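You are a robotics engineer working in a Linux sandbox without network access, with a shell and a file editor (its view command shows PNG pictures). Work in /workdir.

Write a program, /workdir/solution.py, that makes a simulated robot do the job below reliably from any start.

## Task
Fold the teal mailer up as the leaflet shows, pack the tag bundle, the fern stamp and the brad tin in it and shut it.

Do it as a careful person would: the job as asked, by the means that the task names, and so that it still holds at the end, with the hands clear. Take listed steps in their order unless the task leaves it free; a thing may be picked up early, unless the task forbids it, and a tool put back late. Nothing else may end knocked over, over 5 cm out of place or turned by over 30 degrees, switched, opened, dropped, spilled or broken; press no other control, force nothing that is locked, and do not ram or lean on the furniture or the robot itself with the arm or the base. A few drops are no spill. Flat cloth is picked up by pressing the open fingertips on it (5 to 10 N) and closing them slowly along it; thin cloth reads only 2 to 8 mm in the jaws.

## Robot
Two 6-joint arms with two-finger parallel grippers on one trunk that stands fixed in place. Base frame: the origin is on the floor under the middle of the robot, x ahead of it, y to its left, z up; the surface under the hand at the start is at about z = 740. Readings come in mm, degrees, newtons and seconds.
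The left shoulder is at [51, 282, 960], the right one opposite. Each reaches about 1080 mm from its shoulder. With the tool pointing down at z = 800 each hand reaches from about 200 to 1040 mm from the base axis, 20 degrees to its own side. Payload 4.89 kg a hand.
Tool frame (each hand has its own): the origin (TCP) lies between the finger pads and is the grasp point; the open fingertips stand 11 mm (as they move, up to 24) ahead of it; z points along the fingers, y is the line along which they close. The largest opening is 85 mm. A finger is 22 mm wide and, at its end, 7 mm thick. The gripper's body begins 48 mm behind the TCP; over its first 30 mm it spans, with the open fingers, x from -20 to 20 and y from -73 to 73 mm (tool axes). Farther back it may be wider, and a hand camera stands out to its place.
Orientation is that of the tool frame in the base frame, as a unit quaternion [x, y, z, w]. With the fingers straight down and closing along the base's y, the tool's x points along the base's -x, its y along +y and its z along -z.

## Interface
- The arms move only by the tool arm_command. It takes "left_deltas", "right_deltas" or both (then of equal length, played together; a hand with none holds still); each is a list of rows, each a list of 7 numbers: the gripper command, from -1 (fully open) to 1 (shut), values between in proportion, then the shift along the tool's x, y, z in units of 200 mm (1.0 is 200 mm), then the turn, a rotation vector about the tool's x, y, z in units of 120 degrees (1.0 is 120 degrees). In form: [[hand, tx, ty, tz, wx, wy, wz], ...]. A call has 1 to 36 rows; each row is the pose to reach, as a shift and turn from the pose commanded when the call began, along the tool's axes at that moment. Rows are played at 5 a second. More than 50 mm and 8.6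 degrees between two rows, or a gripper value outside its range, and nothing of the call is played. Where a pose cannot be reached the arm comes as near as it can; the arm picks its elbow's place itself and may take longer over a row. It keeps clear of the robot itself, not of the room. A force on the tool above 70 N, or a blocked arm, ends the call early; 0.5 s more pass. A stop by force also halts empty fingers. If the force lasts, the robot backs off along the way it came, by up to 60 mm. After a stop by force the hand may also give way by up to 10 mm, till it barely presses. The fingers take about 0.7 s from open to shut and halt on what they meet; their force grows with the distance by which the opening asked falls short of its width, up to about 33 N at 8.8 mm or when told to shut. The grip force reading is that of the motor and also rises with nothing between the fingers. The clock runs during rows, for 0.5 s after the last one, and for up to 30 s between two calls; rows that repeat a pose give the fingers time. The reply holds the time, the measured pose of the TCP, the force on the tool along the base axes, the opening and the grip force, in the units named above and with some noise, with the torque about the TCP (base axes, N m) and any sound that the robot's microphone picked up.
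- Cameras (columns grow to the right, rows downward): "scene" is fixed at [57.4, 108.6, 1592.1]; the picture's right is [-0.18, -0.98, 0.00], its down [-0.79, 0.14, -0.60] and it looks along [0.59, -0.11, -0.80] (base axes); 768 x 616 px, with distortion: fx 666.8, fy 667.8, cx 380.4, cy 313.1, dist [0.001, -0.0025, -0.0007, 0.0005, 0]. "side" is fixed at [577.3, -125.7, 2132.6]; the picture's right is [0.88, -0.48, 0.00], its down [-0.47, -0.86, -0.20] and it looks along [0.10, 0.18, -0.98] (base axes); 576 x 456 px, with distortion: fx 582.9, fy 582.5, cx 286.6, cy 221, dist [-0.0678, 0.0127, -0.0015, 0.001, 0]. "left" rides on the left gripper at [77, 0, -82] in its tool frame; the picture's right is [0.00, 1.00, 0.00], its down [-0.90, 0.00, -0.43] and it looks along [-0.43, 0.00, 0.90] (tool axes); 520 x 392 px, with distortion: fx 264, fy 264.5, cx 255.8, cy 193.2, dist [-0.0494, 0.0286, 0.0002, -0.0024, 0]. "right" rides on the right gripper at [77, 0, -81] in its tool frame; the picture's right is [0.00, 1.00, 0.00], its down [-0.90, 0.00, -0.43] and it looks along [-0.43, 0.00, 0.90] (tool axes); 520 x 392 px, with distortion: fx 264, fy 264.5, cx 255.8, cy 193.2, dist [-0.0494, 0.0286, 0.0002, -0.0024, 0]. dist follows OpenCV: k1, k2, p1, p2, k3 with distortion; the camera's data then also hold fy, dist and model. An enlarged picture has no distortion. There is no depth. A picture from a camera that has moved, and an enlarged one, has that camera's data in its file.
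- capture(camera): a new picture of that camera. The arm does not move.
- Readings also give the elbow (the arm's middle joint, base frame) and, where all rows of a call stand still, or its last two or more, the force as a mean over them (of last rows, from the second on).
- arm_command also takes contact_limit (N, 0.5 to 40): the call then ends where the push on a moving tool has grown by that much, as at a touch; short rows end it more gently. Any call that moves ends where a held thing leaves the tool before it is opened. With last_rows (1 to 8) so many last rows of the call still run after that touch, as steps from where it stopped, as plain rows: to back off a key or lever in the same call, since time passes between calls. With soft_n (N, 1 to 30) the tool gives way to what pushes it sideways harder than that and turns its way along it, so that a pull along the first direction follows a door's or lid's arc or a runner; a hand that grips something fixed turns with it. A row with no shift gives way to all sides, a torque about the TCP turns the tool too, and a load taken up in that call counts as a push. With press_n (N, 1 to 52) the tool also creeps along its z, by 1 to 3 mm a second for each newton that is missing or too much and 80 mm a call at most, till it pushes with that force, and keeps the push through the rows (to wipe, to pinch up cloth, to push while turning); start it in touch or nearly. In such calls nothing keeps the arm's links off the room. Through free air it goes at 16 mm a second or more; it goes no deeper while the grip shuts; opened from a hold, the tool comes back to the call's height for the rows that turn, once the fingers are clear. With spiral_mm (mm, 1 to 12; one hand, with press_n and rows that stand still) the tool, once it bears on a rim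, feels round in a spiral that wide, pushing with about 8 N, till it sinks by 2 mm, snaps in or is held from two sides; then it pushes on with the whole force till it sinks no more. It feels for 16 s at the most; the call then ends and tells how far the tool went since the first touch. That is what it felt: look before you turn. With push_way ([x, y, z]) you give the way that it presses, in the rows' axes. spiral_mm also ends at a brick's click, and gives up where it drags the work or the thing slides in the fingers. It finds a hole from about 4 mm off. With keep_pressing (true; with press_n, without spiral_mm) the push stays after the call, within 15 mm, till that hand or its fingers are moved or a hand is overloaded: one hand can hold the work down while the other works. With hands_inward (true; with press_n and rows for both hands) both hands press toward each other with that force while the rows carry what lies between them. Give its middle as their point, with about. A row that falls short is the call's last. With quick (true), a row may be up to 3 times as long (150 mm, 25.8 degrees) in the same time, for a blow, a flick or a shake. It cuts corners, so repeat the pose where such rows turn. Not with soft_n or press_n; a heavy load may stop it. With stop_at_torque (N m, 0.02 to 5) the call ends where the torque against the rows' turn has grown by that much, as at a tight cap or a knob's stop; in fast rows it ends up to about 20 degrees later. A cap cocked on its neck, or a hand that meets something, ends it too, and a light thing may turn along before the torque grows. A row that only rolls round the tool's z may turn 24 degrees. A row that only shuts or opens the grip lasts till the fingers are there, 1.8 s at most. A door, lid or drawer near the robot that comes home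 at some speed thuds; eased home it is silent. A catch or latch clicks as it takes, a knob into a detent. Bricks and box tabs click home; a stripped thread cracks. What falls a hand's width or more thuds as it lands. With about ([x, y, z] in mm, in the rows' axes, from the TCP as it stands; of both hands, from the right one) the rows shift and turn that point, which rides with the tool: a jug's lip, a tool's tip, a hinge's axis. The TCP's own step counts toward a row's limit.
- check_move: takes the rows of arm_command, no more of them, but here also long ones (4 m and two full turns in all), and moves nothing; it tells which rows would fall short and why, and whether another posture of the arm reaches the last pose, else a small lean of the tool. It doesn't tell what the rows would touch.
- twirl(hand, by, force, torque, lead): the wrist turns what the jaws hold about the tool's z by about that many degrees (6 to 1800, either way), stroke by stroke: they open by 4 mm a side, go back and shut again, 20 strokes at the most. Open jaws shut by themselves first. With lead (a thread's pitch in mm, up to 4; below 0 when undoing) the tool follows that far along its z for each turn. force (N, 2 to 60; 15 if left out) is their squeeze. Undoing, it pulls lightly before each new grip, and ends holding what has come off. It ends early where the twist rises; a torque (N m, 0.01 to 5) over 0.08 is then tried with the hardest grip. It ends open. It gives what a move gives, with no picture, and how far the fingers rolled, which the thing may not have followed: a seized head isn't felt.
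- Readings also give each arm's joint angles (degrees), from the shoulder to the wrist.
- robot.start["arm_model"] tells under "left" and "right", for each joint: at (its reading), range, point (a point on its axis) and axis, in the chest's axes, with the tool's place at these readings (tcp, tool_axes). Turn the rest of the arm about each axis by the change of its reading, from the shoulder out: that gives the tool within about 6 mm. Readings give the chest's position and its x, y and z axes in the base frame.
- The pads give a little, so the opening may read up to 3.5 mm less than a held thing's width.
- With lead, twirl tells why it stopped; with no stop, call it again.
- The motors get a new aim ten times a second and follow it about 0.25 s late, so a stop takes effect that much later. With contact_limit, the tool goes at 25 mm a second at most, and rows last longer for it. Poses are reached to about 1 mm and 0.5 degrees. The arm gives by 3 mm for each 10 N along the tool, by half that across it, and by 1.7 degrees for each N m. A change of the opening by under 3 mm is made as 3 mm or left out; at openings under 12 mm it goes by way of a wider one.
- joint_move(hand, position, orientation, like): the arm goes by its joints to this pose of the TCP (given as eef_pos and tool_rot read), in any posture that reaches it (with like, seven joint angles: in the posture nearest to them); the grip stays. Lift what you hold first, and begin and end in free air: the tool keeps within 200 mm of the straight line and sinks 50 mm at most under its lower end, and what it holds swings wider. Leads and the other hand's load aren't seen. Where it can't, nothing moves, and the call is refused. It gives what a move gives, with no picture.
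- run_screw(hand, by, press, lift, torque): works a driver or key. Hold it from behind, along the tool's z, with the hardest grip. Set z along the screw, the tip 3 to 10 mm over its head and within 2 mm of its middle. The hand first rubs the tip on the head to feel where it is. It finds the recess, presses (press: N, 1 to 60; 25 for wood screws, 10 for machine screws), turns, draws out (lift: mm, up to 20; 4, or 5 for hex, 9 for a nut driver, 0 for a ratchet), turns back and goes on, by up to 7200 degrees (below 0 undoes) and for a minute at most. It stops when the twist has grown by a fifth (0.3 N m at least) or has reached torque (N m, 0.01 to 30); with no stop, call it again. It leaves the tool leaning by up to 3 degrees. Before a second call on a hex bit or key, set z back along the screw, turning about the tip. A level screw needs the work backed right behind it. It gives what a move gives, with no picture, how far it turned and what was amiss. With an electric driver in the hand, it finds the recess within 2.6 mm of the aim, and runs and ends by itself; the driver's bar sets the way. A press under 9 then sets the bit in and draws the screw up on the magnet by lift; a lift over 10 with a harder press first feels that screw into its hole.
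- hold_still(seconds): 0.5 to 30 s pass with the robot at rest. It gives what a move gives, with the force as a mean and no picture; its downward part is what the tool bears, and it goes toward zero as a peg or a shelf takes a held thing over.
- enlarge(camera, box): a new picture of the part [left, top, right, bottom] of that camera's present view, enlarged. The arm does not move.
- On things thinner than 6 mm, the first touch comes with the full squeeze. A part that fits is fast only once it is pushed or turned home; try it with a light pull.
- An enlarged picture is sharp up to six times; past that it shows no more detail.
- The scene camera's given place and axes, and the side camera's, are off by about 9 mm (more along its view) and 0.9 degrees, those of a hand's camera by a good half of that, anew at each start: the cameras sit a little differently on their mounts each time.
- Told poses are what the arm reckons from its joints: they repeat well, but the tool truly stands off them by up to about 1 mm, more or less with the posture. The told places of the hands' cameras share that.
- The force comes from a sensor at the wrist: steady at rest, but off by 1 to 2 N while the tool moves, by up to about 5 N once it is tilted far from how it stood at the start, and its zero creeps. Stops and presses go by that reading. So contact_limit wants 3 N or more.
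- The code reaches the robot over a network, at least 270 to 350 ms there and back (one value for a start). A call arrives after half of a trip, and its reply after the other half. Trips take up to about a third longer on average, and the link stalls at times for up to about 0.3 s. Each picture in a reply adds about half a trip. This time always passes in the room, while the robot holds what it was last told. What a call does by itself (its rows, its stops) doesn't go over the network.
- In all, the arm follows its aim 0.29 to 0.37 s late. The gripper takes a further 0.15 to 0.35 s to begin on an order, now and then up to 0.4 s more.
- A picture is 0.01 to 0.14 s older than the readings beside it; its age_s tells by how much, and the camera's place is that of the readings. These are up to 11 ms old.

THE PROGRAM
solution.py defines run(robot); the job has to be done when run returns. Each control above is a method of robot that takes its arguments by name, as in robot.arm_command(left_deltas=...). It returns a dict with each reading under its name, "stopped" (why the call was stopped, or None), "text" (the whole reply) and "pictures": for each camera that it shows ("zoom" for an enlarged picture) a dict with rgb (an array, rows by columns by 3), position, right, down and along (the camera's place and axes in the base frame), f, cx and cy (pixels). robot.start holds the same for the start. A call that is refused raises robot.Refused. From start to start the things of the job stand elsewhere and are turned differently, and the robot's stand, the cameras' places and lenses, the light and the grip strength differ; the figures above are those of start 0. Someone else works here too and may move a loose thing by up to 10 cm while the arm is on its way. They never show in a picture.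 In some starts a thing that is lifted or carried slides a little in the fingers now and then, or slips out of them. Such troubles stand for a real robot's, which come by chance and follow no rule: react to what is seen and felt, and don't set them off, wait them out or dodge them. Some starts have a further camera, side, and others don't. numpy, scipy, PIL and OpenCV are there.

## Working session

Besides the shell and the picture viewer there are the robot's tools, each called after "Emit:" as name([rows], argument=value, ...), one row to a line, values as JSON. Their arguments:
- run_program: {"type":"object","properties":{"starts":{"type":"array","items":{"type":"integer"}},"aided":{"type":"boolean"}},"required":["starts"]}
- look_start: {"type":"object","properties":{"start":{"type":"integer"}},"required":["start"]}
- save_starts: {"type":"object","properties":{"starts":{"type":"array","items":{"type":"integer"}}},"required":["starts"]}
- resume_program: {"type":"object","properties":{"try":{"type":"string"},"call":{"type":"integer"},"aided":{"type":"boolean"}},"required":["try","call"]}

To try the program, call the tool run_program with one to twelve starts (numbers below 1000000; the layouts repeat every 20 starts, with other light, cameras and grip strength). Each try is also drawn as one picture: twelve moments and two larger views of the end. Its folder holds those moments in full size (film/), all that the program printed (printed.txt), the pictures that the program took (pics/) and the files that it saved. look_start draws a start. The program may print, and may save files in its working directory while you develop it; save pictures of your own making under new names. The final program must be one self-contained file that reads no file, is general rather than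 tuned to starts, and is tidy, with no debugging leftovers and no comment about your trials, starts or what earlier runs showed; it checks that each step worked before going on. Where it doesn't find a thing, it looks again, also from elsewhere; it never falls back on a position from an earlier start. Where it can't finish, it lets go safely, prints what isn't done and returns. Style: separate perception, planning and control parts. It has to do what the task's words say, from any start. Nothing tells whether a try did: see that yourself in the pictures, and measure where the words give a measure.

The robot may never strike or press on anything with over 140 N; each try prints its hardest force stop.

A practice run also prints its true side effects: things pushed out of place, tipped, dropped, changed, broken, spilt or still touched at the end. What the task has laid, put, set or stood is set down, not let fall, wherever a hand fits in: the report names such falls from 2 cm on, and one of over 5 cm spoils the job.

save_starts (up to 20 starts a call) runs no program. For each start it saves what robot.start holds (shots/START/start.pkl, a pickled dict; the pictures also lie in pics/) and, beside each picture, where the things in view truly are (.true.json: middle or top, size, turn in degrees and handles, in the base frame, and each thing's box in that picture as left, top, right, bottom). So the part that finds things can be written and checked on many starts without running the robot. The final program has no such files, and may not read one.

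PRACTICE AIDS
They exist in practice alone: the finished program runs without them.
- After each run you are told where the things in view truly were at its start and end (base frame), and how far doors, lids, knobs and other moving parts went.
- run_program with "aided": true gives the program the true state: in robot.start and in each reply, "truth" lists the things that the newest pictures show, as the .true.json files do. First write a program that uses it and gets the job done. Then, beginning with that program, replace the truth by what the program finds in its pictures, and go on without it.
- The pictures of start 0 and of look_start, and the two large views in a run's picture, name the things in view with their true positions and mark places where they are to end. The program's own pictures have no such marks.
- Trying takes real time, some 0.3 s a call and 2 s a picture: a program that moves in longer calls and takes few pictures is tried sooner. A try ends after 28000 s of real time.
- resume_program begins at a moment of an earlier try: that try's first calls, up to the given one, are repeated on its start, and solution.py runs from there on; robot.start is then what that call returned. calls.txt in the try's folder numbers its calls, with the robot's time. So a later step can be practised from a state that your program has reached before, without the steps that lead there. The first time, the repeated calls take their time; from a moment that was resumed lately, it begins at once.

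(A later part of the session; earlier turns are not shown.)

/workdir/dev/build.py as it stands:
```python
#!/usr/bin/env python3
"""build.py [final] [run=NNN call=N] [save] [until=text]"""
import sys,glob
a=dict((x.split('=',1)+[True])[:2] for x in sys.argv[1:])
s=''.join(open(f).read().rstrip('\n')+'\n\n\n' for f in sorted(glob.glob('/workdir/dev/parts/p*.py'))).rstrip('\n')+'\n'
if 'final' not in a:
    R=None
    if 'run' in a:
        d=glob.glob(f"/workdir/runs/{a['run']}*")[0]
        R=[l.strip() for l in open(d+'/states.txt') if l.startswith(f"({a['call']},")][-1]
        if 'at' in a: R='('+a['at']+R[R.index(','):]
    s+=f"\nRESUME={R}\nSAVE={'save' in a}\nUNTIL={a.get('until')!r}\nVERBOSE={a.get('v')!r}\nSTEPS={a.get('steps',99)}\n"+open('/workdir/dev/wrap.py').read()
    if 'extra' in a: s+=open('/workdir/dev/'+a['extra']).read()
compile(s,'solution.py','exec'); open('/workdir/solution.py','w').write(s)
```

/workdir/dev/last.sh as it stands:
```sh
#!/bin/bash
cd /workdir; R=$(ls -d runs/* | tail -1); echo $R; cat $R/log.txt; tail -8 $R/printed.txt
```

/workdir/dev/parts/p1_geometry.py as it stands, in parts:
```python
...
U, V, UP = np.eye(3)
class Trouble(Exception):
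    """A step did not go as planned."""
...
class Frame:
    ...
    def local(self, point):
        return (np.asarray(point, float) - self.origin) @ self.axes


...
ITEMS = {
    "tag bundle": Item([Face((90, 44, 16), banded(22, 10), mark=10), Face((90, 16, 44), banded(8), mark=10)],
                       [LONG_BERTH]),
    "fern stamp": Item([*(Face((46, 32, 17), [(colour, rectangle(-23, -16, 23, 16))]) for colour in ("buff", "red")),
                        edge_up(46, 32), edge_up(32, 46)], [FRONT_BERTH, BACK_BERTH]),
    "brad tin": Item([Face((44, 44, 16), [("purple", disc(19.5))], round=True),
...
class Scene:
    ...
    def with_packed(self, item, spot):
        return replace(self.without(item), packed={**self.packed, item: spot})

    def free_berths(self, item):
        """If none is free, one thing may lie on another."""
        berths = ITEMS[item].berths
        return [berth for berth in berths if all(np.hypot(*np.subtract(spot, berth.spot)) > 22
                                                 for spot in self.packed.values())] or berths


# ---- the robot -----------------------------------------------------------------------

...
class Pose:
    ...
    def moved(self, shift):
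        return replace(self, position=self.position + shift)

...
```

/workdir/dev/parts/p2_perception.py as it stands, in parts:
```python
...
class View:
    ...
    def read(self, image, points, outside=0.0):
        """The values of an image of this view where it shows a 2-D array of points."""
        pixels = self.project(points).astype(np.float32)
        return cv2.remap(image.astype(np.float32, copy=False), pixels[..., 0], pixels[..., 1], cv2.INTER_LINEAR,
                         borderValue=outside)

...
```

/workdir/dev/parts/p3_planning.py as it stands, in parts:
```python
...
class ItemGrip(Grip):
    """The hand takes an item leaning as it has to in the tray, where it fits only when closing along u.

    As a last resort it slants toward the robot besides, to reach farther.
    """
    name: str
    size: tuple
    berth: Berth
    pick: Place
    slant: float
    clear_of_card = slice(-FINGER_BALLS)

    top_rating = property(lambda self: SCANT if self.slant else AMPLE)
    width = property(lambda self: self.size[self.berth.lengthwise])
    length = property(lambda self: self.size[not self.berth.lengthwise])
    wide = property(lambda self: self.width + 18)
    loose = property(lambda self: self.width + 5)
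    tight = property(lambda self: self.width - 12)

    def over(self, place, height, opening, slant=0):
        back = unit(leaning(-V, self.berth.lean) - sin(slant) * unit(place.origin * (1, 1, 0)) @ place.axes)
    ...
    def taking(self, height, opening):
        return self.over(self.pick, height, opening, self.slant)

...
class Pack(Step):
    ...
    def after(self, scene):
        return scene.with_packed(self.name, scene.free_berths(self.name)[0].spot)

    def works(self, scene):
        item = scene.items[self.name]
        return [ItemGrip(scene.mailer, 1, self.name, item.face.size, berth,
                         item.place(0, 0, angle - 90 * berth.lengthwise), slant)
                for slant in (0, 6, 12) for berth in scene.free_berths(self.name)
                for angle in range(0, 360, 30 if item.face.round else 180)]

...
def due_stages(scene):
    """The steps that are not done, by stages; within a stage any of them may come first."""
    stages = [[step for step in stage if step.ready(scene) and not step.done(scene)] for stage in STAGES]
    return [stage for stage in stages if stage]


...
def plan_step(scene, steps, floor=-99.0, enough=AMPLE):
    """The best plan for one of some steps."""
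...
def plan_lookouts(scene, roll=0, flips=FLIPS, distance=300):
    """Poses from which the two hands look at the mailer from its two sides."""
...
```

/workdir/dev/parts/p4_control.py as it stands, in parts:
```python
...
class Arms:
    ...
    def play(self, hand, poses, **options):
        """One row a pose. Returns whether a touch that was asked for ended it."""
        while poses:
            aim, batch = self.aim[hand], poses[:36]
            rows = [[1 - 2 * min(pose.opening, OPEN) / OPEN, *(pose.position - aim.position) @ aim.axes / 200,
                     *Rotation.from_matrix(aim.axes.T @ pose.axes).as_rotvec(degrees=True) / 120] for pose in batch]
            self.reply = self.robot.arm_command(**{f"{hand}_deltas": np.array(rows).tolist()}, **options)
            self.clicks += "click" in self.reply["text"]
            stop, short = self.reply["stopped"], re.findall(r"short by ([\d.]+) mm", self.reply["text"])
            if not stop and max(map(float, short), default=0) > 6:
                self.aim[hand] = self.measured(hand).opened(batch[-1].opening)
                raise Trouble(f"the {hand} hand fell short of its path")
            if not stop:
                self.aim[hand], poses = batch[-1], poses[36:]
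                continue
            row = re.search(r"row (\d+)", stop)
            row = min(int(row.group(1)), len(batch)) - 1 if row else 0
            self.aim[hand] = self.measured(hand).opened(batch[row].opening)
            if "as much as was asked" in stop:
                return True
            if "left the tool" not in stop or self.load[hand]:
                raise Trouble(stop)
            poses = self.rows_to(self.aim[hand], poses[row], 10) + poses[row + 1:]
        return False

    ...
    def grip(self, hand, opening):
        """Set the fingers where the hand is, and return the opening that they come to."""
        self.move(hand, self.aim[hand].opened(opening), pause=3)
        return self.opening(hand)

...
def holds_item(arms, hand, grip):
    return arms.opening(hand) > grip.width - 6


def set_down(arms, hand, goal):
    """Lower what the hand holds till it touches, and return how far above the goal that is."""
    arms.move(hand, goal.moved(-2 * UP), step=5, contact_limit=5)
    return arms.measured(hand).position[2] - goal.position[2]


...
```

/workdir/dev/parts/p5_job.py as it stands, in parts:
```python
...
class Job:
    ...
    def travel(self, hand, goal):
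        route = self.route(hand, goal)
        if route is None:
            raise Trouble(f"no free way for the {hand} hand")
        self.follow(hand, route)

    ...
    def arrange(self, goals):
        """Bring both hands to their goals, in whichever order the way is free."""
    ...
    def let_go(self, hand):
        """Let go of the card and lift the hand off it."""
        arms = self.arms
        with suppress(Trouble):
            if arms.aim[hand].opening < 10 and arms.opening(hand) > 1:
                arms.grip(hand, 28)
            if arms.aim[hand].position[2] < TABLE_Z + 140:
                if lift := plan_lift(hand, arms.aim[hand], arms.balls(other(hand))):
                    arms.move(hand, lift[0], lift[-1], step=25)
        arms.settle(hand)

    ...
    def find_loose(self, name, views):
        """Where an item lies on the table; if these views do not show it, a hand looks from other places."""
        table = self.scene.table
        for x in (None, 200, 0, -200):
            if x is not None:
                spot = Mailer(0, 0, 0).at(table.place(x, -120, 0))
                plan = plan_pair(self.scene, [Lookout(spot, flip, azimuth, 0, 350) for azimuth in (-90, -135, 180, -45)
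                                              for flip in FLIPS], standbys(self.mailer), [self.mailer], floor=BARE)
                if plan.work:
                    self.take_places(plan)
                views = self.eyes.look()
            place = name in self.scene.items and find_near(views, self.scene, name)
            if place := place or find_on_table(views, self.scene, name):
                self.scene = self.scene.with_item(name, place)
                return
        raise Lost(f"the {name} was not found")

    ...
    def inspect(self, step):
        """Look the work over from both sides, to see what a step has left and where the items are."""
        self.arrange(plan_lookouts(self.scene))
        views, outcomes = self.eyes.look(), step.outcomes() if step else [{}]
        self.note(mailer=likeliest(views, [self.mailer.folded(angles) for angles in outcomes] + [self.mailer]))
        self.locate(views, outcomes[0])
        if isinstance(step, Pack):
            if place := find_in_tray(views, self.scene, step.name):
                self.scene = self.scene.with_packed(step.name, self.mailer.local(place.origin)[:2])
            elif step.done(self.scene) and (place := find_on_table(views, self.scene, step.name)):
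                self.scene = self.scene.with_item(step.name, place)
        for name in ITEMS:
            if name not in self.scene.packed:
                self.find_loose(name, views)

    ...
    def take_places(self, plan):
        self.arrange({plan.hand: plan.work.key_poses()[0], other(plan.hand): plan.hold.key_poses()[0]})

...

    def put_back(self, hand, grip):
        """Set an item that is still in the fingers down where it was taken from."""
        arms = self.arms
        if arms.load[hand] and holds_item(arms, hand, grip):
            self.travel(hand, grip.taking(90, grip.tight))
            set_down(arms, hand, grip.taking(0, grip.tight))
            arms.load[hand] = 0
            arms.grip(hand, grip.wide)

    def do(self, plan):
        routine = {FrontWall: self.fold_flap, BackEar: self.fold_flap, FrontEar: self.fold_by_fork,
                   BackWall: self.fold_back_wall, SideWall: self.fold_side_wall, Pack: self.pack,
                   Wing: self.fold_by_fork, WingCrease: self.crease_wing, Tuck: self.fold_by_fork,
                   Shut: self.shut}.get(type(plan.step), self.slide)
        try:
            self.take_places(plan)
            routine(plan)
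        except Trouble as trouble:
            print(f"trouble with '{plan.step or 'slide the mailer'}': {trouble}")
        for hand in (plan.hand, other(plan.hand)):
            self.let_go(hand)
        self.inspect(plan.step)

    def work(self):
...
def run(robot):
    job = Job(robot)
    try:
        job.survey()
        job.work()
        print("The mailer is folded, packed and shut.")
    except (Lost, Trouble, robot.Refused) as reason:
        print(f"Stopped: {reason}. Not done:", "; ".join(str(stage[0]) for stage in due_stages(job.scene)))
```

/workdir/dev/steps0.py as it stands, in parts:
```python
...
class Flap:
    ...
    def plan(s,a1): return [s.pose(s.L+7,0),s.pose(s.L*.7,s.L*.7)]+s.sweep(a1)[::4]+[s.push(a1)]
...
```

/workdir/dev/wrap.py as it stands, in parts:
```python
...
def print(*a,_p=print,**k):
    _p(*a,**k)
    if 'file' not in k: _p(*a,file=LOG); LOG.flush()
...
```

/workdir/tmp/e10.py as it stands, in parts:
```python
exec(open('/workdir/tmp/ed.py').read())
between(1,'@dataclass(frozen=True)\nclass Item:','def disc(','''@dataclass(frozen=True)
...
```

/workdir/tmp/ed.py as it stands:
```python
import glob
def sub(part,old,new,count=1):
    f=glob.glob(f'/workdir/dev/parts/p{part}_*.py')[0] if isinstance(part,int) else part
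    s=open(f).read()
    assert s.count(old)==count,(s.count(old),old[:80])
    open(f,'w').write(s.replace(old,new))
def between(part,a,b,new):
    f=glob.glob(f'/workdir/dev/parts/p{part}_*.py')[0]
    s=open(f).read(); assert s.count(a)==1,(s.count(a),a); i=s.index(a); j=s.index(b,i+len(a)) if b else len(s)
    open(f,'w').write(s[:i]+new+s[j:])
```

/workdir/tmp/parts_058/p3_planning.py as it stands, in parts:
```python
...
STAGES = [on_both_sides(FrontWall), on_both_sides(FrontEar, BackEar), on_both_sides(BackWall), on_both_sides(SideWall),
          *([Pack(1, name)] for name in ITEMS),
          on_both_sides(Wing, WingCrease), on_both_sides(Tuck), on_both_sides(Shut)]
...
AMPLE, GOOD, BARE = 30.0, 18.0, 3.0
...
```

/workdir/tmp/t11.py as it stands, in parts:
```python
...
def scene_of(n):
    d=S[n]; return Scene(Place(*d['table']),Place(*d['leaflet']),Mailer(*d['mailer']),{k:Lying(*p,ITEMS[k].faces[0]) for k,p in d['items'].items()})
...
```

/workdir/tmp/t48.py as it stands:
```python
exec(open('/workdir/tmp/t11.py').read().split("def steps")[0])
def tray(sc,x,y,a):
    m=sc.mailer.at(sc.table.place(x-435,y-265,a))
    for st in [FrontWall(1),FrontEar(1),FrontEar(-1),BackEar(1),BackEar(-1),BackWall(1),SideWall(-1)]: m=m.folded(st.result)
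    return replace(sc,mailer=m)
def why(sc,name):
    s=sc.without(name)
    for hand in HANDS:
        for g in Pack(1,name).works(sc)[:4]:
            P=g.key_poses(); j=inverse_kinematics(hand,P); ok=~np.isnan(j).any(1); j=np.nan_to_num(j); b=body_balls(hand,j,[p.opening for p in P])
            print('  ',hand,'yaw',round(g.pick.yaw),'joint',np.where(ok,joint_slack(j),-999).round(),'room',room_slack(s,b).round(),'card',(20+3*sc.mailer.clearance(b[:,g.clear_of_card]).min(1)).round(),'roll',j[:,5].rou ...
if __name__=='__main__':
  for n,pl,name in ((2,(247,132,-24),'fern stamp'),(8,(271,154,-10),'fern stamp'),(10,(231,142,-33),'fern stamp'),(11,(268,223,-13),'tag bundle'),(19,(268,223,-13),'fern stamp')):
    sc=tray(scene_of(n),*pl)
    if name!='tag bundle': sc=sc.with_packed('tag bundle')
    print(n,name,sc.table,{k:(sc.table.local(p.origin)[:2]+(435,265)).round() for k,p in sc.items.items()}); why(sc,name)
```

```bash
cd /workdir; cat > tmp/e11.py <<'E'
exec(open('/workdir/tmp/ed.py').read())
between(1,'    def free_berths(self','# ---- the robot','''    def taken(self, berth):
        return any(np.hypot(*np.subtract(spot, berth.spot)) < 22 for spot in self.packed.values())


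''')
sub(3,'''    As a last resort it slants toward the robot besides, to reach farther.
''','''    As a last resort it slants toward the robot besides, to reach farther, or it stacks the item on another.
''')
sub(3,'''    slant: float
    clear_of_card''','''    slant: float
    stacked: bool
    clear_of_card''')
sub(3,'SCANT if self.slant else AMPLE','SCANT if self.slant or self.stacked else AMPLE')
sub(3,'scene.free_berths(self.name)[0].spot','min(ITEMS[self.name].berths, key=scene.taken).spot')
sub(3,'''berth.lengthwise), slant)
                for slant in (0, 6, 12) for berth in scene.free_berths(self.name)
''','''berth.lengthwise), slant, scene.taken(berth))
                for slant in (0, 6, 12) for berth in ITEMS[self.name].berths
''')
E
python3 tmp/e11.py; python3 - <<'E'
exec(open('/workdir/tmp/t48.py').read().split("if __name__")[0])
sc=tray(scene_of(4),267,251,-6).with_packed('tag bundle',(45,0)).with_packed('fern stamp',(-15,22))
p=plan_step(sc,[Pack(1,'brad tin')]); print(p.slack,p.work.berth,p.work.slant,p.work.stacked); why(sc,'brad tin'); print(sc.table.local(sc.items['brad tin'].origin), sc.table.local(sc.leaflet.origin))
E
python3 dev/build.py save run=060_start51 call=376 until=wing v=pack
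```

```text
8.0 Berth(spot=(-15, 22), lean=20, lengthwise=False) 0 True
   left yaw -75 joint [-999. -999.  192.  191.] room [97. 97. 97. 70.] card [2017. 2017.   66.   66.] roll [88. 88. 44. 44.]
   left yaw -45 joint [-999. -999.  192.  191.] room [97. 97. 97. 70.] card [2014. 2014.   66.   66.] roll [119. 119.  44.  44.]
   left yaw -15 joint [-999. -999.  192.  191.] room [97. 97. 97. 70.] card [2003. 2003.   66.   66.] roll [147. 147.  44.  44.]
   left yaw 15 joint [-999. -999.  192.  191.] room [97. 97. 97. 70.] card [1987. 1987.   66.   66.] roll [174. 174.  44.  44.]
   right yaw -75 joint [ -5. -35.  57.  50.] room [92. 28. 97. 70.] card [627. 627.  66.  66.] roll [-96. -96.  17.  17.]
   right yaw -45 joint [14. -9. 57. 50.] room [85. 66. 97. 70.] card [622. 622.  66.  66.] roll [-123. -123.   17.   17.]
   right yaw -15 joint [34. 14. 57. 50.] room [82. 67. 97. 70.] card [622. 622.  66.  66.] roll [-146. -146.   17.   17.]
   right yaw 15 joint [25. 25. 57. 50.] room [88. 67. 97. 70.] card [633. 633.  66.  66.] roll [-167. -167.   17.   17.]
[ 143.51 -160.78    0.  ] [218.  55.   0.]
```

Emit:
resume_program(try="060_start51", call=376, aided=true)

```text
start 51: the program ran to its end; ended at 1163 s after 76 calls; force stops 0; side effects: none; picture: runs/064_start51/film.png
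truly, at the start (base frame, mm): teal mailer middle [513.0, 149.0, 741.0], turned -22.0 degrees; tag bundle middle [699.0, -82.0, 748.0], turned -126.0 degrees; teal mailer inside top [514.0, 152.0, 743.0], turned -22.0 degrees; fern stamp middle [607.0, -68.0, 748.0], turned 103.0 degrees; brad tin middle [770.0, -127.0, 748.0], turned -97.0 degrees; teal mailer right lid wing middle [671.0, 265.0, 741.0], turned to 0.0 degrees (shut 90.0, open 0.0); teal mailer lid middle [577.0, 304.0, 741.0], turned to -0.0 degrees (shut 90.0, open 0.0); teal mailer tuck flap middle [608.0, 378.0, 741.0], turned to -0.0 degrees (shut 90.0, open 0.0); teal mailer right back ear middle [644.0, 185.0, 741.0], turned to 0.0 degrees (shut 90.0, open 0.0); teal mailer back wall middle [545.0, 227.0, 741.0], turned to -0.0 degrees (shut 90.0, open 0.0); teal mailer left lid wing middle [483.0, 343.0, 741.0], turned to 0.0 degrees (shut 90.0, open 0.0); teal mailer right outer wall middle [625.0, 102.0, 741.0], turned to -0.0 degrees (shut 90.0, open 0.0); teal mailer left back ear middle [445.0, 267.0, 741.0], turned to 0.0 degrees (shut 90.0, open 0.0); teal mailer right wall top middle [659.0, 88.0, 741.0], turned to -0.0 degrees (shut 90.0, open 0.0); teal mailer right inner wall middle [693.0, 74.0, 741.0], turned to -0.0 degrees (shut 90.0, open 0.0); teal mailer left outer wall middle [400.0, 195.0, 741.0], turned to -0.0 degrees (shut 90.0, open 0.0)
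truly, at the end (base frame, mm): teal mailer middle [571.0, 148.0, 741.0], turned -68.0 degrees; tag bundle middle [590.0, 107.0, 751.0], turned 27.0 degrees; teal mailer inside top [575.0, 149.0, 743.0], turned -68.0 degrees; fern stamp middle [544.0, 154.0, 751.0], turned 112.0 degrees; brad tin middle [585.0, 170.0, 751.0], turned -120.0 degrees; teal mailer tuck flap middle [621.0, 168.0, 938.0], turned to -0.0 degrees (shut 90.0, open 0.0); teal mailer right lid wing middle [658.0, 73.0, 858.0], turned to -1.2 degrees (shut 90.0, open 0.0); teal mailer left lid wing middle [583.0, 262.0, 858.0], turned to 0.1 degrees (shut 90.0, open 0.0); teal mailer lid middle [620.0, 167.0, 858.0], turned to -0.0 degrees (shut 90.0, open 0.0); teal mailer right wall top middle [602.0, 69.0, 809.0], turned to 85.7 degrees (shut 90.0, open 0.0); teal mailer left wall top middle [540.0, 227.0, 808.0], turned to 91.8 degrees (shut 90.0, open 0.0); teal mailer right outer wall middle [603.0, 66.0, 775.0], turned to 89.6 degrees (shut 90.0, open 0.0); teal mailer right inner wall middle [601.0, 72.0, 776.0], turned to 93.7 degrees (shut 90.0, open 0.0); teal mailer left outer wall middle [538.0, 230.0, 775.0], turned to 89.6 degrees (shut 90.0, open 0.0); teal mailer left inner wall middle [541.0, 224.0, 776.0], turned to 87.6 degrees (shut 90.0, open 0.0); teal mailer right back ear middle [629.0, 79.0, 774.0], turned to 89.4 degrees (shut 90.0, open 0.0)
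truly, parts that move: teal mailer right lid wing turns from 90 (shut) to 0 (open) degrees: 0 at the start, -1.2 to 0 on the way, -1.2 at the end; teal mailer lid turns from 90 (shut) to 0 (open) degrees: -0 at the start, -0.1 to -0 on the way, -0 at the end; teal mailer tuck flap turns from 90 (shut) to 0 (open) degrees: -0 at the start, -0 to -0 on the way, -0 at the end; teal mailer right back ear turns from 90 (shut) to 0 (open) degrees: 0 at the start, 0 to 89.4 on the way, 89.4 at the end; teal mailer back wall turns from 90 (shut) to 0 (open) degrees: -0 at the start, -0 to 89.3 on the way, 89.3 at the end; teal mailer left lid wing turns from 90 (shut) to 0 (open) degrees: 0 at the start, 0 to 0.1 on the way, 0.1 at the end; teal mailer right outer wall turns from 90 (shut) to 0 (open) degrees: -0 at the start, -0 to 89.6 on the way, 89.6 at the end; teal mailer left back ear turns from 90 (shut) to 0 (open) degrees: 0 at the start, 0 to 89.4 on the way, 89.4 at the end
ENDED Lost('until')
```

```bash
cd /workdir; dev/last.sh | cut -c1-190
```

```text
runs/064_start51
pack the tag bundle [right slack 13] #376 real=5
      .377 r [260.3  35.8  98.9] o62.0 F[-0.  -1.2 -0.3] oF[-0.9 -1.5  0.1] box[ 0.1 -1.3]0.2 F=89.9 B=89.2 oL=89.6 tL=91.8 iL=87.6 beR=89.4 wR=-1.2 oR=89.6 tR=85.7 iR=93.7 [261.3  33.9   8.
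      .378 l [-169.6   -7.2  385.9] o84.8 F[-0.8 -0.4 -1. ] oF[ 0.1 -0.7 -0.8] box[ 0.1 -1.3]0.2  [261.3  33.9   8. ] -58 0
      .379 l [-171.9    1.6  418.6] o84.8 F[-1.1 -0.6 -1.1] oF[-0.2 -0.1 -0.4] box[ 0.1 -1.3]0.2  [261.3  33.9   8. ] -58 0
      .381 r [260.9  33.2  38.6] o62.0 F[-0.6 -0.4 -0.9] oF[-0.9 -0.8 -1.3] box[ 0.1 -1.3]0.2  [261.3  33.9   8. ] -58 0
      .382 r [261.2  33.1   8.6] o62.0 F[-0.4 -0.9 -0.9] oF[-1.1 -0.8 -1.1] box[ 0.1 -1.3]0.2  [261.3  33.9   8. ] -58 0
      .383 r [261.6  32.5   5.5] o44.0 F[ 0.2 -0.7 -0.3] oF[-1.1 -0.6 -1. ] box[ 0.1 -1.3]0.2  [261.  33.   8.] -58 0
      .384 r [13.5  1.8 97.3] o44.0 F[ 0.4 -1.  -0.7] oF[-0.8 -1.1 -0.5] box[ 0.1 -1.3]0.2  [ 13.7   0.6 100. ] 90 0
   aim moved=1.2 ov=0.76 #388 t=986 err [-1.1  1.7] -0.3 
      .389 r [13.7  1.7 89.5] o44.0 F[ 0.8 -1.5 -0.5] oF[-0.8 -0.9 -0.4] box[ 1.1 -1.7]0.3 feR=89.5 [13.8  0.6 92. ] 91 0
   #390 STOP stopped in row 17 (right hand): the force on the tool changed by as much as was asked; the commanded pose now 
      .390 r [14.1  2.   8.5] o44.0 F[ 0.8 -1.1  0.9] oF[-1.  -0.8 -0.7] box[ 1.1 -1.7]0.3 feL=89.4 [13.8  0.6 11. ] 91 0
      .391 r [14.1  1.7  9.3] o49.2 F[-0.  -1.2  0.4] oF[-0.6 -0.7 -0.6] box[ 1.1 -1.7]0.3  [13.8  0.6 11. ] 91 0
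      .392 r [14.2  1.4 99.4] o49.2 F[-0.1 -0.8 -1. ] oF[-1.  -0.6 -0.7] box[ 1.1 -1.7]0.3  [13.8  0.6 11. ] 91 0
      .393 r [-22.1   1.8  94.6] o0.0 F[ 0.9 -1.2 -0.4] oF[-1.2 -0.8 -0.5] box[ 1.1 -1.7]0.3  [13.8  0.6 11. ] 91 0
      .394 r [-21.9   1.9   9. ] o0.0 F[ 0.1 -1.4  0.3] oF[-1.2 -0.5 -0.6] box[ 1.1 -1.7]0.3  [13.8  0.6 11. ] 91 0
      .395 r [8.6 1.5 8.8] o0.0 F[-0.2 -1.1  0. ] oF[-0.9 -0.5 -0.7] box[ 1.3 -1.2]0.3  [43.3  1.8 11. ] 94 0
      .396 r [ 2.2  1.7 93.9] o0.0 F[ 0.7 -1.  -0.1] oF[-0.9 -0.8 -0.5] box[ 1.3 -1.2]0.3  [43.3  1.8 11. ] 94 0
      .397 r [  1.9  -7.6 183.1] o0.0 F[ 0.4 -1.  -1. ] oF[-1.  -0.9 -0.6] box[ 1.3 -1.2]0.3  [43.3  1.8 11. ] 94 0
      .398 l [-150.2   -8.4  378.8] o84.8 F[-0.9 -0.6 -1.1] oF[ 0.5 -1.2 -1. ] box[ 1.3 -1.2]0.3  [43.3  1.8 11. ] 94 0
      .399 l [-134.2  -21.3  347.9] o84.8 F[-1.  -1.1 -0.3] oF[ 0.3 -0.9 -1.1] box[ 1.3 -1.2]0.3  [43.3  1.8 11. ] 94 0
      .400 r [133.8 -21.5 348.5] o85.2 F[-1.4 -0.5  0.1] oF[-1.  -1.1 -1. ] box[ 1.3 -1.2]0.3  [43.3  1.8 11. ] 94 0
  inspect ov=0.77 #404 t=1027 err [0.3 0.8] -0.2 F=90/90 B=88/89 feL=87/89 beL=89 oL=90/90 tL=90/92 iL=90/88 feR=87/90 beR=90/89 oR=90/90 tR=90/86 iR=90/94
   packed [(array([42. ,  2.8, 11. ]), 93, 0)]
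pack the fern stamp [right slack 30] #404 real=45
      .405 r [214.1 -47.5  97.1] o64.0 F[ 0.  -0.5 -0.5] oF[-1.2 -0.6 -0.5] box[-0.3 -0.8]0.2  [213.9 -46.6   8. ] 171 0
      .406 l [-155.4   -6.1  386.3] o84.8 F[-1.1 -1.1 -0.7] oF[-0.  -0.9 -0.4] box[-0.3 -0.8]0.2  [213.9 -46.6   8. ] 171 0
      .407 l [-172.7    2.   418.3] o84.8 F[-0.6  0.  -0.9] oF[ 0.1 -0.6 -0.5] box[-0.3 -0.8]0.2  [213.9 -46.6   8. ] 171 0
      .409 r [214.3 -47.1  37.2] o64.0 F[ 0.3 -0.8 -0.3] oF[-1.1 -0.5 -1. ] box[-0.3 -0.8]0.2  [213.9 -46.6   8. ] 171 0
      .410 r [214.2 -47.4   7.4] o64.0 F[-0.4 -0.8 -0.5] oF[-0.9 -0.5 -1.2] box[-0.3 -0.8]0.2  [213.9 -46.6   8. ] 171 0
      .411 r [214.2 -47.2   4. ] o46.0 F[-0.4 -0.6 -0.1] oF[-0.8 -0.7 -1.2] box[-0.3 -0.8]0.2  [214.8 -47.    9. ] 170 0
      .412 r [-15.3 -24.2  95.9] o46.0 F[ 0.5 -1.1 -0.5] oF[-1.1 -0.8 -1.1] box[-0.3 -0.8]0.2 beL=89.4 [-15.7 -23.5 100. ] -180 1
   aim moved=0.6 ov=0.76 #416 t=1061 err [0.1 1.2] -0.2 
      .417 r [-15.6 -24.1  88.2] o46.0 F[ 0.2 -0.7 -0.5] oF[-1.  -0.7 -1.2] box[-0.1 -1.2]0.2  [-15.5 -23.9  93. ] -180 0
   #418 STOP stopped in row 17 (right hand): the force on the tool changed by as much as was asked; the commanded pose now 
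      .418 r [-15.6 -23.6   7. ] o46.0 F[ 0.2 -0.8  0.6] oF[-1.1 -0.8 -0.9] box[-0.1 -1.2]0.2  [-15.5 -23.9  12. ] -180 0
      .419 r [-15.6 -23.6   7.9] o51.2 F[ 0.  -1.1 -0.1] oF[-1.1 -0.9 -1.1] box[-0. -1.]0.2  [-15.5 -23.9  11. ] -180 0
      .420 r [-14.9 -23.7  97.7] o51.2 F[ 0.3 -1.2  0.1] oF[-1.2 -0.4 -0.7] box[-0. -1.]0.2  [-15.5 -23.9  11. ] -180 0
      .421 r [-15.3 -23.8 187.9] o51.2 F[ 0.5 -1.5 -0.1] oF[-1.1 -0.6 -1. ] box[-0. -1.]0.2  [-15.5 -23.9  11. ] -180 0
      .422 l [-150.    -9.   377.9] o84.8 F[-1.3 -0.3 -0.6] oF[ 0.9 -1.  -0.3] box[-0. -1.]0.2  [-15.5 -23.9  11. ] -180 0
      .423 l [-133.6  -21.7  347.2] o84.8 F[-1.3 -0.5 -0.4] oF[ 0.8 -1.  -0.2] box[-0. -1.]0.2  [-15.5 -23.9  11. ] -180 0
      .424 r [134.3 -22.9 348. ] o85.2 F[-1.2 -1.2 -0.1] oF[-1.1 -0.9 -0.4] box[-0. -1.]0.2  [-15.5 -23.9  11. ] -180 0
  inspect ov=0.72 #428 t=1093 err [0.3 1. ] -0.2 F=90/90 B=88/89 feL=87/89 beL=89/89 oL=90/90 tL=90/92 iL=90/88 feR=87/90 beR=90/89 oR=90/90 tR=90/86 iR=90/94
   packed [(array([45.1,  2.4, 11. ]), 96, 0), (array([-15.6, -22.9,  11. ]), -180, 0)]
pack the brad tin [right slack 30] #428 real=80
      .429 r [328.6  82.2  99.4] o62.0 F[ 0.  -1.6  0.5] oF[-1.3 -1.   0. ] box[-0.3 -1. ]0.2  [328.6  83.    8. ] -29 0
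      .430 l [-155.3   -6.2  386.3] o84.8 F[-0.3 -0.5 -0.9] oF[ 0.  -1.5  0.5] box[-0.3 -1. ]0.2  [328.6  83.    8. ] -29 0
      .431 l [-173.1    1.9  419.2] o84.8 F[-1.  -0.7 -0.8] oF[-0.4 -1.5  0.4] box[-0.3 -1. ]0.2  [328.6  83.    8. ] -29 0
      .433 r [328.7  83.7  39.5] o62.0 F[ 0.2 -1.2  0.6] oF[-1.  -0.4 -0.7] box[-0.3 -1. ]0.2  [328.6  83.    8. ] -29 0
      .434 r [328.8  83.7   9.6] o62.0 F[-0.4 -1.1  0. ] oF[-0.8 -0.4 -0.4] box[-0.3 -1. ]0.2  [328.6  83.    8. ] -29 0
      .435 r [328.4  84.8   6.9] o44.5 F[-0.2 -1.4  0.7] oF[-0.6 -0.2 -0.5] box[-0.3 -1. ]0.2  [328.9  83.9   8. ] -29 0
      .436 r [-14.6  20.8  98.7] o44.5 F[ 1.1 -2.4 -0.3] oF[-0.7 -0.7 -0.2] box[-0.3 -1. ]0.2  [-14.7  19.8 100. ] -52 0
   aim moved=0.9 ov=0.77 #440 t=1128 err [-0.6  1.1] -0.2 
      .441 r [-14.9  21.   91.4] o44.5 F[ 0.5 -2.  -0.4] oF[-0.6 -0.5 -0.5] box[ 0.6 -1.1]0.2  [-14.8  20.   93. ] -52 0
   #442 STOP stopped in row 17 (right hand): the force on the tool changed by as much as was asked; the commanded pose now 
      .442 r [-14.9  21.2   9.7] o44.5 F[ 1.  -1.3  0.5] oF[-0.3 -0.5 -0.4] box[ 0.6 -1.1]0.2  [-14.8  20.   11. ] -52 0
      .443 r [-14.9  20.9  10.3] o48.8 F[ 0.8 -1.5  0. ] oF[-0.6 -0.3 -0.4] box[ 0.6 -1.1]0.2  [-14.8  20.   11. ] -52 0
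      .444 r [-14.7  21.6 100.5] o48.8 F[ 0.9 -1.2 -0.3] oF[-1.2 -0.4 -0.7] box[ 0.6 -1.1]0.2  [-14.8  20.   11. ] -52 0
      .445 r [-14.6  21.2 189.9] o48.8 F[ 0.7 -1.6 -0.8] oF[-1.1 -0.3 -0.7] box[ 0.6 -1.1]0.2  [-14.8  20.   11. ] -52 0
      .446 l [-150.9   -8.2  378.8] o84.8 F[-0.7 -0.7 -0.1] oF[ 0.8 -1.3 -0.6] box[ 0.6 -1.1]0.2  [-14.8  20.   11. ] -52 0
      .447 l [-134.1  -21.5  347.1] o84.8 F[-1.4 -0.4 -0.1] oF[ 0.4 -1.   0. ] box[ 0.6 -1.1]0.2  [-14.8  20.   11. ] -52 0
      .448 r [134.2 -22.  347.8] o84.8 F[-1.4 -0.4 -0.1] oF[-1.4 -0.5 -0.8] box[ 0.6 -1.1]0.2  [-14.8  20.   11. ] -52 0
  inspect ov=0.68 #452 t=1161 err [0.4 0.9] -0.2 F=90/90 B=88/89 feL=87/89 beL=89/89 oL=90/90 tL=90/92 iL=90/88 feR=87/90 beR=90/89 oR=90/90 tR=90/86 iR=90/94
   packed [(array([45.1,  2.4, 11. ]), 95, 0), (array([-15.6, -22.9,  11. ]), -180, 0), (array([-15.2,  21.2,  11. ]), -52, 0)]
ENDED Lost('until')

ENDED Lost('until')
```

```bash
cd /workdir; python3 dev/build.py save run=060_start48 call=208 until=pack v=wall; grep -n "roll\|trouble\|slide" runs/060_start48/log.txt | cut -c1-160
```

```text
23:slide to [-230.4 -153.8    7.7] [left slack 30] #154 real=774
31:raise the back wall and roll a side wall in [left slack 28] #208 real=868
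38:trouble with 'raise the back wall and roll a side wall in': the side wall squeezed to 45.5 mm, which is not three layers
40:raise the back wall and roll a side wall in [left slack 12] #292 real=1009
48:trouble with 'raise the back wall and roll a side wall in': the side wall squeezed to 85.0 mm, which is not three layers
50:slide to [-187.4 -169.   -41.6] [left slack 23] #352 real=1110
53:raise the back wall and roll a side wall in [right slack 15] #370 real=1143
58:trouble with 'raise the back wall and roll a side wall in': the fingertip did not meet the flap's edge
60:raise the back wall and roll a side wall in [right slack 8] #411 real=1216
68:trouble with 'raise the back wall and roll a side wall in': the mailer has moved
```

Emit:
resume_program(try="060_start48", call=208, aided=true)

```text
start 48: the program ran to its end; ended at 1000 s after 169 calls; force stops 0; side effects: none; picture: runs/065_start48/film.png
truly, at the start (base frame, mm): teal mailer middle [588.0, 190.0, 741.0], turned -33.0 degrees; tag bundle middle [902.0, -198.0, 748.0], turned -150.0 degrees; teal mailer inside top [591.0, 193.0, 743.0], turned -33.0 degrees; fern stamp middle [893.0, 62.0, 748.0], turned -24.0 degrees; brad tin middle [736.0, -53.0, 748.0], turned 82.0 degrees; teal mailer left lid wing middle [596.0, 386.0, 741.0], turned to 0.0 degrees (shut 90.0, open 0.0); teal mailer tuck flap middle [725.0, 397.0, 741.0], turned to -0.0 degrees (shut 90.0, open 0.0); teal mailer lid middle [681.0, 331.0, 741.0], turned to -0.0 degrees (shut 90.0, open 0.0); teal mailer left back ear middle [544.0, 319.0, 741.0], turned to 0.0 degrees (shut 90.0, open 0.0); teal mailer back wall middle [635.0, 261.0, 741.0], turned to -0.0 degrees (shut 90.0, open 0.0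); teal mailer right lid wing middle [766.0, 274.0, 741.0], turned to 0.0 degrees (shut 90.0, open 0.0); teal mailer right front ear middle [633.0, 61.0, 741.0], turned to -0.0 degrees (shut 90.0, open 0.0); teal mailer right back ear middle [724.0, 200.0, 741.0], turned to 0.0 degrees (shut 90.0, open 0.0); teal mailer left outer wall middle [486.0, 257.0, 741.0], turned to -0.0 degrees (shut 90.0, open 0.0); teal mailer left wall top middle [456.0, 277.0, 741.0], turned to -0.0 degrees (shut 90.0, open 0.0); door lever middle [609.0, 766.0, 1021.0], turned to -0.0 degrees (shut 0.0, open 40.0)
truly, at the end (base frame, mm): teal mailer middle [627.0, 115.0, 741.0], turned -56.0 degrees; tag bundle middle [902.0, -198.0, 748.0], turned -150.0 degrees; teal mailer inside top [630.0, 118.0, 743.0], turned -56.0 degrees; fern stamp middle [893.0, 62.0, 748.0], turned -24.0 degrees; brad tin middle [736.0, -53.0, 748.0], turned 82.0 degrees; teal mailer tuck flap middle [672.0, 146.0, 938.0], turned to -0.0 degrees (shut 90.0, open 0.0); teal mailer right lid wing middle [727.0, 61.0, 858.0], turned to 0.0 degrees (shut 90.0, open 0.0); teal mailer left lid wing middle [614.0, 229.0, 858.0], turned to 0.1 degrees (shut 90.0, open 0.0); teal mailer lid middle [671.0, 145.0, 858.0], turned to -0.0 degrees (shut 90.0, open 0.0); teal mailer right wall top middle [674.0, 45.0, 809.0], turned to 88.7 degrees (shut 90.0, open 0.0); teal mailer left wall top middle [579.0, 186.0, 809.0], turned to 88.0 degrees (shut 90.0, open 0.0); teal mailer right inner wall middle [672.0, 48.0, 776.0], turned to 90.7 degrees (shut 90.0, open 0.0); teal mailer right outer wall middle [676.0, 42.0, 775.0], turned to 89.6 degrees (shut 90.0, open 0.0); teal mailer right back ear middle [698.0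, 61.0, 774.0], turned to 89.4 degrees (shut 90.0, open 0.0); teal mailer left outer wall middle [577.0, 189.0, 775.0], turned to 89.6 degrees (shut 90.0, open 0.0); teal mailer left inner wall middle [581.0, 183.0, 776.0], turned to 91.4 degrees (shut 90.0, open 0.0)
truly, parts that move: teal mailer left lid wing turns from 90 (shut) to 0 (open) degrees: 0 at the start, 0 to 0.1 on the way, 0.1 at the end; teal mailer tuck flap turns from 90 (shut) to 0 (open) degrees: -0 at the start, -0 to -0 on the way, -0 at the end; teal mailer lid turns from 90 (shut) to 0 (open) degrees: -0 at the start, -0 to -0 on the way, -0 at the end; teal mailer left back ear turns from 90 (shut) to 0 (open) degrees: 0 at the start, 0 to 91.7 on the way, 89.5 at the end; teal mailer back wall turns from 90 (shut) to 0 (open) degrees: -0 at the start, -0 to 89.1 on the way, 89.1 at the end; teal mailer right lid wing turns from 90 (shut) to 0 (open) degrees: 0 at the start, 0 to 0.1 on the way, 0 at the end; teal mailer right front ear turns from 90 (shut) to 0 (open) degrees: -0 at the start, -0 to 90.1 on the way, 89.4 at the end; teal mailer right back ear turns from 90 (shut) to 0 (open) degrees: 0 at the start, 0 to 90.7 on the way, 89.4 at the end
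ENDED Lost('until')
```

```bash
cd /workdir; dev/last.sh | grep -v "^      \.[0-9]* .* o8[45]\..* box\[[^]]*\]-\?[0-9.]* *$" | cut -c1-170 | awk '/^      \./{ if ($0 ~ /i[LR]=/) print; next} {print}' | head -70
```

```text
runs/065_start48
raise the back wall and roll a side wall in [left slack 28] #208 real=0
   aim moved=0.4 ov=0.97 #215 t=642 err [0.7 0.1] -0.3 
   aim moved=0.5 ov=0.95 #221 t=649 err [0.5 0. ] -0.2 
   #238 STOP stopped in row 4 (right hand): the held thing left the tool; the commanded pose is now the measured one
   aim moved=1.7 ov=0.95 #244 t=702 err [-0.8  0.9] -0.1 F=90/89 B=89/82 feL=87/87 beL=92/90 feR=88/87 beR=92/91
      .249 r [186.4  -5.7  12.9] o85.3 F[ 4.6 -2.2 -0.4] oF[-3.3 -1.8 19. ] box[0.1 2.9]0.6 oR=2.3 tR=2.5 iR=2.2
      .250 r [184.8  -5.8  21.1] o85.3 F[ 5.1 -1.4  1.6] oF[-3.3 -1.4 19. ] box[-0.   2.8]0.6 tR=6.0 iR=5.8
      .251 r [181.7  -6.5  29.9] o85.3 F[ 5.7 -1.2  2.1] oF[-3.5 -1.2 18.9] box[-0.   2.8]0.6 tR=10.3 iR=10.2
      .252 r [176.   -6.1  39.9] o85.3 F[ 4.8 -1.4  1.8] oF[-3.5 -0.9 19. ] box[-0.   2.8]0.6 oR=0.3 tR=16.4 iR=16.2
      .253 r [169.5  -6.3  48.7] o85.3 F[ 3.9 -0.4  2.3] oF[-3.5  1.  18.9] box[-0.   2.8]0.6 B=86.2 tR=18.4 iR=24.0
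      .254 r [194.5  -6.   48.4] o85.3 F[-1.1 -0.2  1.1] oF[-3.8  0.6 19. ] box[0.1 2.9]0.6 tR=4.0 iR=6.8
      .256 r [ 60.7  -5.7 125.8] o29.9 F[-0.4 -0.8  2.1] oF[-1.8  0.5 18.1] box[0.  2.4]0.3 tR=13.7 iR=17.2
      .257 r [188.   -5.7  65.7] o29.9 F[-1.4 -1.   1.2] oF[-2.1  0.6 18.1] box[0.  2.1]0.2 beL=90.7 oR=33.6 tR=5.2 iR=7.9
      .258 r [256.5 -10.7  97.8] o49.9 F[-0.8 -1.9  0.2] oF[-0.8 -1.2 18.7] box[0.1 1.9]-0.0 tR=3.9 iR=6.6
   aim moved=2.5 ov=0.95 #262 t=734 err [0.2 0.2] -0.1 F=90/88 B=89/86 feL=87/89 beL=92/91 feR=88/87 beR=92/91 oR=33/34 tR=4/4 iR=6/7
      .265 r [189.3 -10.3  86.6] o49.9 F[-0.1 -1.6  0.4] oF[-2.9 -1.7 21.1] box[-0.2 -0.5]-0.1 oR=51.0 tR=5.4 iR=7.8
      .266 r [168.4 -10.8  95.9] o49.9 F[ 0.1 -1.3  0.2] oF[-2.6 -1.6 20.7] box[-0.1 -0.7]-0.1 oR=59.7 tR=6.7 iR=9.3
      .269 r [109.2 -10.9  70. ] o49.9 F[ 2.1 -2.3  2.4] oF[-1.1 -1.2 20.2] box[-0.2 -0.8]-0.1 feR=90.1 oR=90.4 tR=11.2 iR=11.2
      .270 r [100.3 -10.9  72.3] o50.7 F[ 2.6 -1.3  3.5] oF[-1.6 -1.2 20.7] box[-0.2 -0.8]-0.1 tR=19.5 iR=18.8
      .274 r [ 69.3 -11.   46. ] o48.4 F[-1.5 -2.8  4.8] oF[-0.4  1.1 18.6] box[-0.6 -1.3]-0.8 tR=99.6 iR=23.6
      .275 r [ 73.6 -10.6  30.5] o36.9 F[-1.  -0.4  2.5] oF[-0.6  0.9 19.9] box[-0.5 -1.5]-0.8 B=87.4 beR=89.3 oR=88.8 tR=97.5 iR=49.0
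      .276 r [ 76.1 -10.8  14.3] o32.8 F[-1.7 -0.6  3. ] oF[-0.4  0.7 20.4] box[-0.3 -1.4]-0.5 iR=61.1
      .277 r [ 88.  -10.1  25.4] o34.1 F[-11.9   2.8  -2.7] oF[ 5.7 -2.  18.7] box[4.8 0.6]1.5 feL=86.9 beL=88.6 oL=1.6 tR=95.1 iR=67.5
      .278 r [ 84.4 -10.9  27.3] o19.2 F[ 1.5 -1.   0.8] oF[ 5.1 -2.2 18.9] box[4.3 0.5]1.3 tR=81.4 iR=86.9
      .279 r [ 86.4 -10.9  26.6] o9.6 F[ 4.7 -3.2  0. ] oF[ 0.6 -0.  19.9] box[1.9 0.6]0.7 feL=88.1 beL=89.8 oR=90.0 tR=70.7 iR=109.4
      .280 r [ 84.9 -10.5  27.6] o29.9 F[-0.2 -0.8  0.6] oF[ 1.4  0.1 19.7] box[1.8 0.5]0.7 tR=78.5 iR=100.7
      .282 r [ 82.7 -10.8  76.1] o0.0 F[-0.7 -0.   0.6] oF[ 1.6 -0.1 19.3] box[1.8 0.5]0.7 tR=79.5 iR=99.8
   #283 heard: click
      .283 r [ 82.8 -11.   70.5] o0.0 F[ 0.8 -1.4  4.6] oF[ 1.9 -0.  19.5] box[1.8 0.5]0.7 tR=81.0 iR=98.3
      .284 r [ 82.7 -10.9  69.9] o0.0 F[-0.3 -2.7 10.6] oF[ 2.5  0.  19. ] box[1.8 0.5]0.7 tR=88.9 iR=90.5
  inspect ov=0.89 #296 t=813 err [ 0.7 -0.6] 0.2 F=90/88 B=88/88 feL=87/87 beL=92/89 feR=88/89 beR=92/89 oR=90/90 tR=90/89 iR=90/90
slide to [-135.7 -147.1  -11.2] [left slack 30] #296 real=154
   aim moved=0.8 ov=0.94 #302 t=838 err [0.6 0. ] 0.3 
  inspect ov=0.88 #313 t=867 err [ 0.5 -0. ] -0.0 F=90/90 B=88/88 feL=87/87 beL=92/89 feR=88/89 beR=92/89 oR=90/90 tR=90/89 iR=90/90
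roll the left side wall in [left slack 22] #313 real=186
   aim moved=0.4 ov=0.92 #320 t=888 err [0.5 0.2] -0.1 
   aim moved=0.4 ov=0.92 #326 t=895 err [0.8 0.2] -0.1 F=90/90 B=88/88 feL=87/87 beL=92/89 feR=88/90 beR=92/89 oR=90/90 tR=90/89 iR=90/91
      .331 l [-184.4   -4.5   12.4] o85.3 F[-4.8  0.4 -0.8] oF[ 4.9 -1.   1.5] box[ 1.2 -0.1]0.1 tL=3.3 iL=3.2
      .332 l [-183.1   -4.6   20.2] o85.5 F[-5.5  0.3  0. ] oF[ 5.1 -1.2  1.4] box[ 1.2 -0.1]0.1 oL=1.4 tL=6.0 iL=5.9
      .333 l [-179.8   -5.    29.2] o85.5 F[-5.7  0.5  0.1] oF[ 5.6 -1.   1.7] box[ 1.2 -0.1]0.1 tL=10.6 iL=10.6
      .334 l [-174.3   -4.6   39.3] o85.5 F[-5.9  0.7  1.1] oF[ 5.3 -1.   1.4] box[ 1.4 -0.2]0.1 oL=0.1 tL=14.9 iL=16.6
      .335 l [-168.8   -5.    47.2] o85.5 F[-6.  -0.4  2.3] oF[ 5.5 -0.8  1.4] box[ 1.4 -0.2]0.1 iL=24.8
      .336 l [-195.2   -5.4   47.2] o85.3 F[ 0.3  0.1 -0.4] oF[ 0.1 -0.8  1.1] box[-0.8 -0.2]0.1 tL=-0.4 iL=7.3
      .338 l [-61.2  -5.3 126.3] o29.9 F[-0.4  0.  -1.1] oF[-0.3 -0.1  0.8] box[-0.6 -0.3]0.1 tL=7.4 iL=16.1
      .339 l [-188.7   -5.    65.9] o29.9 F[ 0.5  0.  -1.2] oF[-0.7  0.1  0.8] box[-0.4 -0.4]0.1 oL=35.5 tL=0.8 iL=8.9
      .340 l [-257.   -10.3   97.5] o49.7 F[ 0.7 -0.1 -1.6] oF[-0.3 -0.1  0.5] box[-0.8 -0.2]0.1 tL=-0.3 iL=7.7
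   aim moved=1.0 ov=0.90 #344 t=928 err [-0.2  0.2] -0.1 F=90/90 B=88/88 feL=87/87 beL=92/89 oL=33/36 tL=4/-0 iL=6/8 feR=88/90 beR=92/89 oR=90/90 tR=90/89 iR=90/91
      .347 l [-189.8  -10.4   86.4] o49.7 F[-0.3 -0.3 -1.8] oF[ 0.4 -0.5  1.1] box[ 0.5 -0.5]0.1 oL=52.6 tL=0.9 iL=8.7
      .348 l [-168.7  -10.2   95.8] o49.7 F[-0.2 -0.3 -1.9] oF[ 0.1 -0.2  0.9] box[ 0.6 -0.3]0.1 oL=61.6 tL=1.9 iL=9.8
      .349 l [-138.9  -10.2   83.8] o49.7 F[-0.2 -0.3 -1.5] oF[ 0.1 -0.6  1.2] box[ 0.6 -0.3]0.1 feL=88.2 oL=74.2 iL=10.8
      .351 l [-108.9  -10.    69.9] o49.9 F[-2.6  0.1  0.2] oF[ 2.2 -0.7  1. ] box[ 1.1 -0.4]0.1 oL=90.4 tL=8.3 iL=13.9
      .352 l [-100.2  -10.2   71.9] o50.7 F[-2.4 -0.5  2.1] oF[ 1.6 -1.7  4.7] box[ 0.9 -0.5]0.1 tL=17.4 iL=20.8
      .355 l [-70.5 -10.   55.8] o51.2 F[-0.   0.5  2. ] oF[ 0.7 -1.2  0.2] box[ 0.5 -0.5]0.1 tL=89.3 iL=18.3
      .356 l [-70.2  -9.8  45.4] o46.3 F[0.6 0.3 0.8] oF[-0.2 -1.1  1.2] box[ 0.5 -0.5]0.1 tL=98.9 iL=27.2
      .357 l [-74.1  -9.9  30.7] o38.5 F[2.2 1.1 0.4] oF[-1.5 -1.2  0.9] box[ 0.3 -0.4]0.1 iL=46.6
      .358 l [-76.1 -10.   14.5] o33.5 F[ 1.4 -0.4  0.5] oF[-1.5  0.5  1. ] box[ 0.3 -0.4]0.1 oL=89.4 iL=59.9
      .359 l [-90.7  -9.8  26.7] o34.3 F[ 7.9 -0.5 -3.7] oF[-7.3  0.6  2.8] box[-2.3 -0.3]0.1 tL=79.7 iL=89.4
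      .360 l [-84.  -10.3  26.8] o17.7 F[ 3.8  0.5 -2.4] oF[-3.7 -1.1  2.2] box[-0.8 -0.6]0.1 tL=73.2 iL=99.6
      .361 l [-84.7  -9.8  26.7] o9.1 F[ 1.4 -0.2 -0.3] oF[-1.   0.7  4.6] box[ 0.1 -0.7]0.1 tL=71.2 iL=109.0
      .362 l [-85.5 -10.6  27.6] o29.9 F[ 0.6 -0.  -0.6] oF[-0.3 -0.6  0.5] box[ 0.5 -0.5]0.1 tL=78.2 iL=101.1
   #365 heard: click
      .365 l [-83.4 -10.3  70.6] o0.0 F[-0.4  0.   3.5] oF[-0.1 -0.7  0.5] box[ 0.5 -0.5]0.1 tL=82.4 iL=96.9
      .366 l [-82.3 -10.3  69.8] o0.0 F[ 0.1 -1.4 10.4] oF[0.2 0.1 0.3] box[ 0.6 -0.3]0.1 tL=88.0 iL=91.4
  inspect ov=0.86 #377 t=998 err [-0.1  0.1] -0.1 F=90/90 B=88/89 feL=87/89 beL=92/90 oL=90/90 tL=90/88 iL=90/91 feR=88/89 beR=92/89 oR=90/90 tR=90/89 iR=90/91
ENDED Lost('until')

ENDED Lost('until')
```

```bash
cd /workdir; cat > tmp/e12.py <<'E'
exec(open('/workdir/tmp/ed.py').read())
sub(4,'''            self.reply = self.robot.arm_command(**{f"{hand}_deltas": np.array(rows).tolist()}, **options)
''','''            try:
                self.reply = self.robot.arm_command(**{f"{hand}_deltas": np.array(rows).tolist()}, **options)
            except self.robot.Refused as refusal:
                raise Trouble(f"the robot refused a move: {refusal}") from refusal
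''')
sub(5,'''        self.arrange(plan_lookouts(self.scene))
        views, outcomes''','''        with suppress(Trouble):
            self.arrange(plan_lookouts(self.scene))
        views, outcomes''')
sub(5,'''                if plan.work:
                    self.take_places(plan)
''','''                if plan.work:
                    with suppress(Trouble):
                        self.take_places(plan)
''')
between(5,'    def put_back(self','    def do(self','''    def put_back(self, hand, grip):
        """Set an item that is still in the fingers down where it was taken from, or else where the hand is."""
        arms = self.arms
        if arms.load[hand] and holds_item(arms, hand, grip):
            with suppress(Trouble):
                self.travel(hand, grip.taking(90, grip.tight))
            height = arms.aim[hand].position[2] - grip.taking(0, grip.tight).position[2]
            set_down(arms, hand, arms.aim[hand].moved(-height * UP))
            arms.load[hand] = 0
            arms.grip(hand, grip.wide)

''')
between(5,'        print(f"Stopped: {reason}. Not done:"',None,'''        stages = due_stages(job.scene) if job.mailer else STAGES
        print(f"Stopped: {reason}. Not done:", "; ".join(str(stage[0]) for stage in stages))
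''')
E
python3 tmp/e12.py; python3 dev/build.py save
```

```text
(no output)
```

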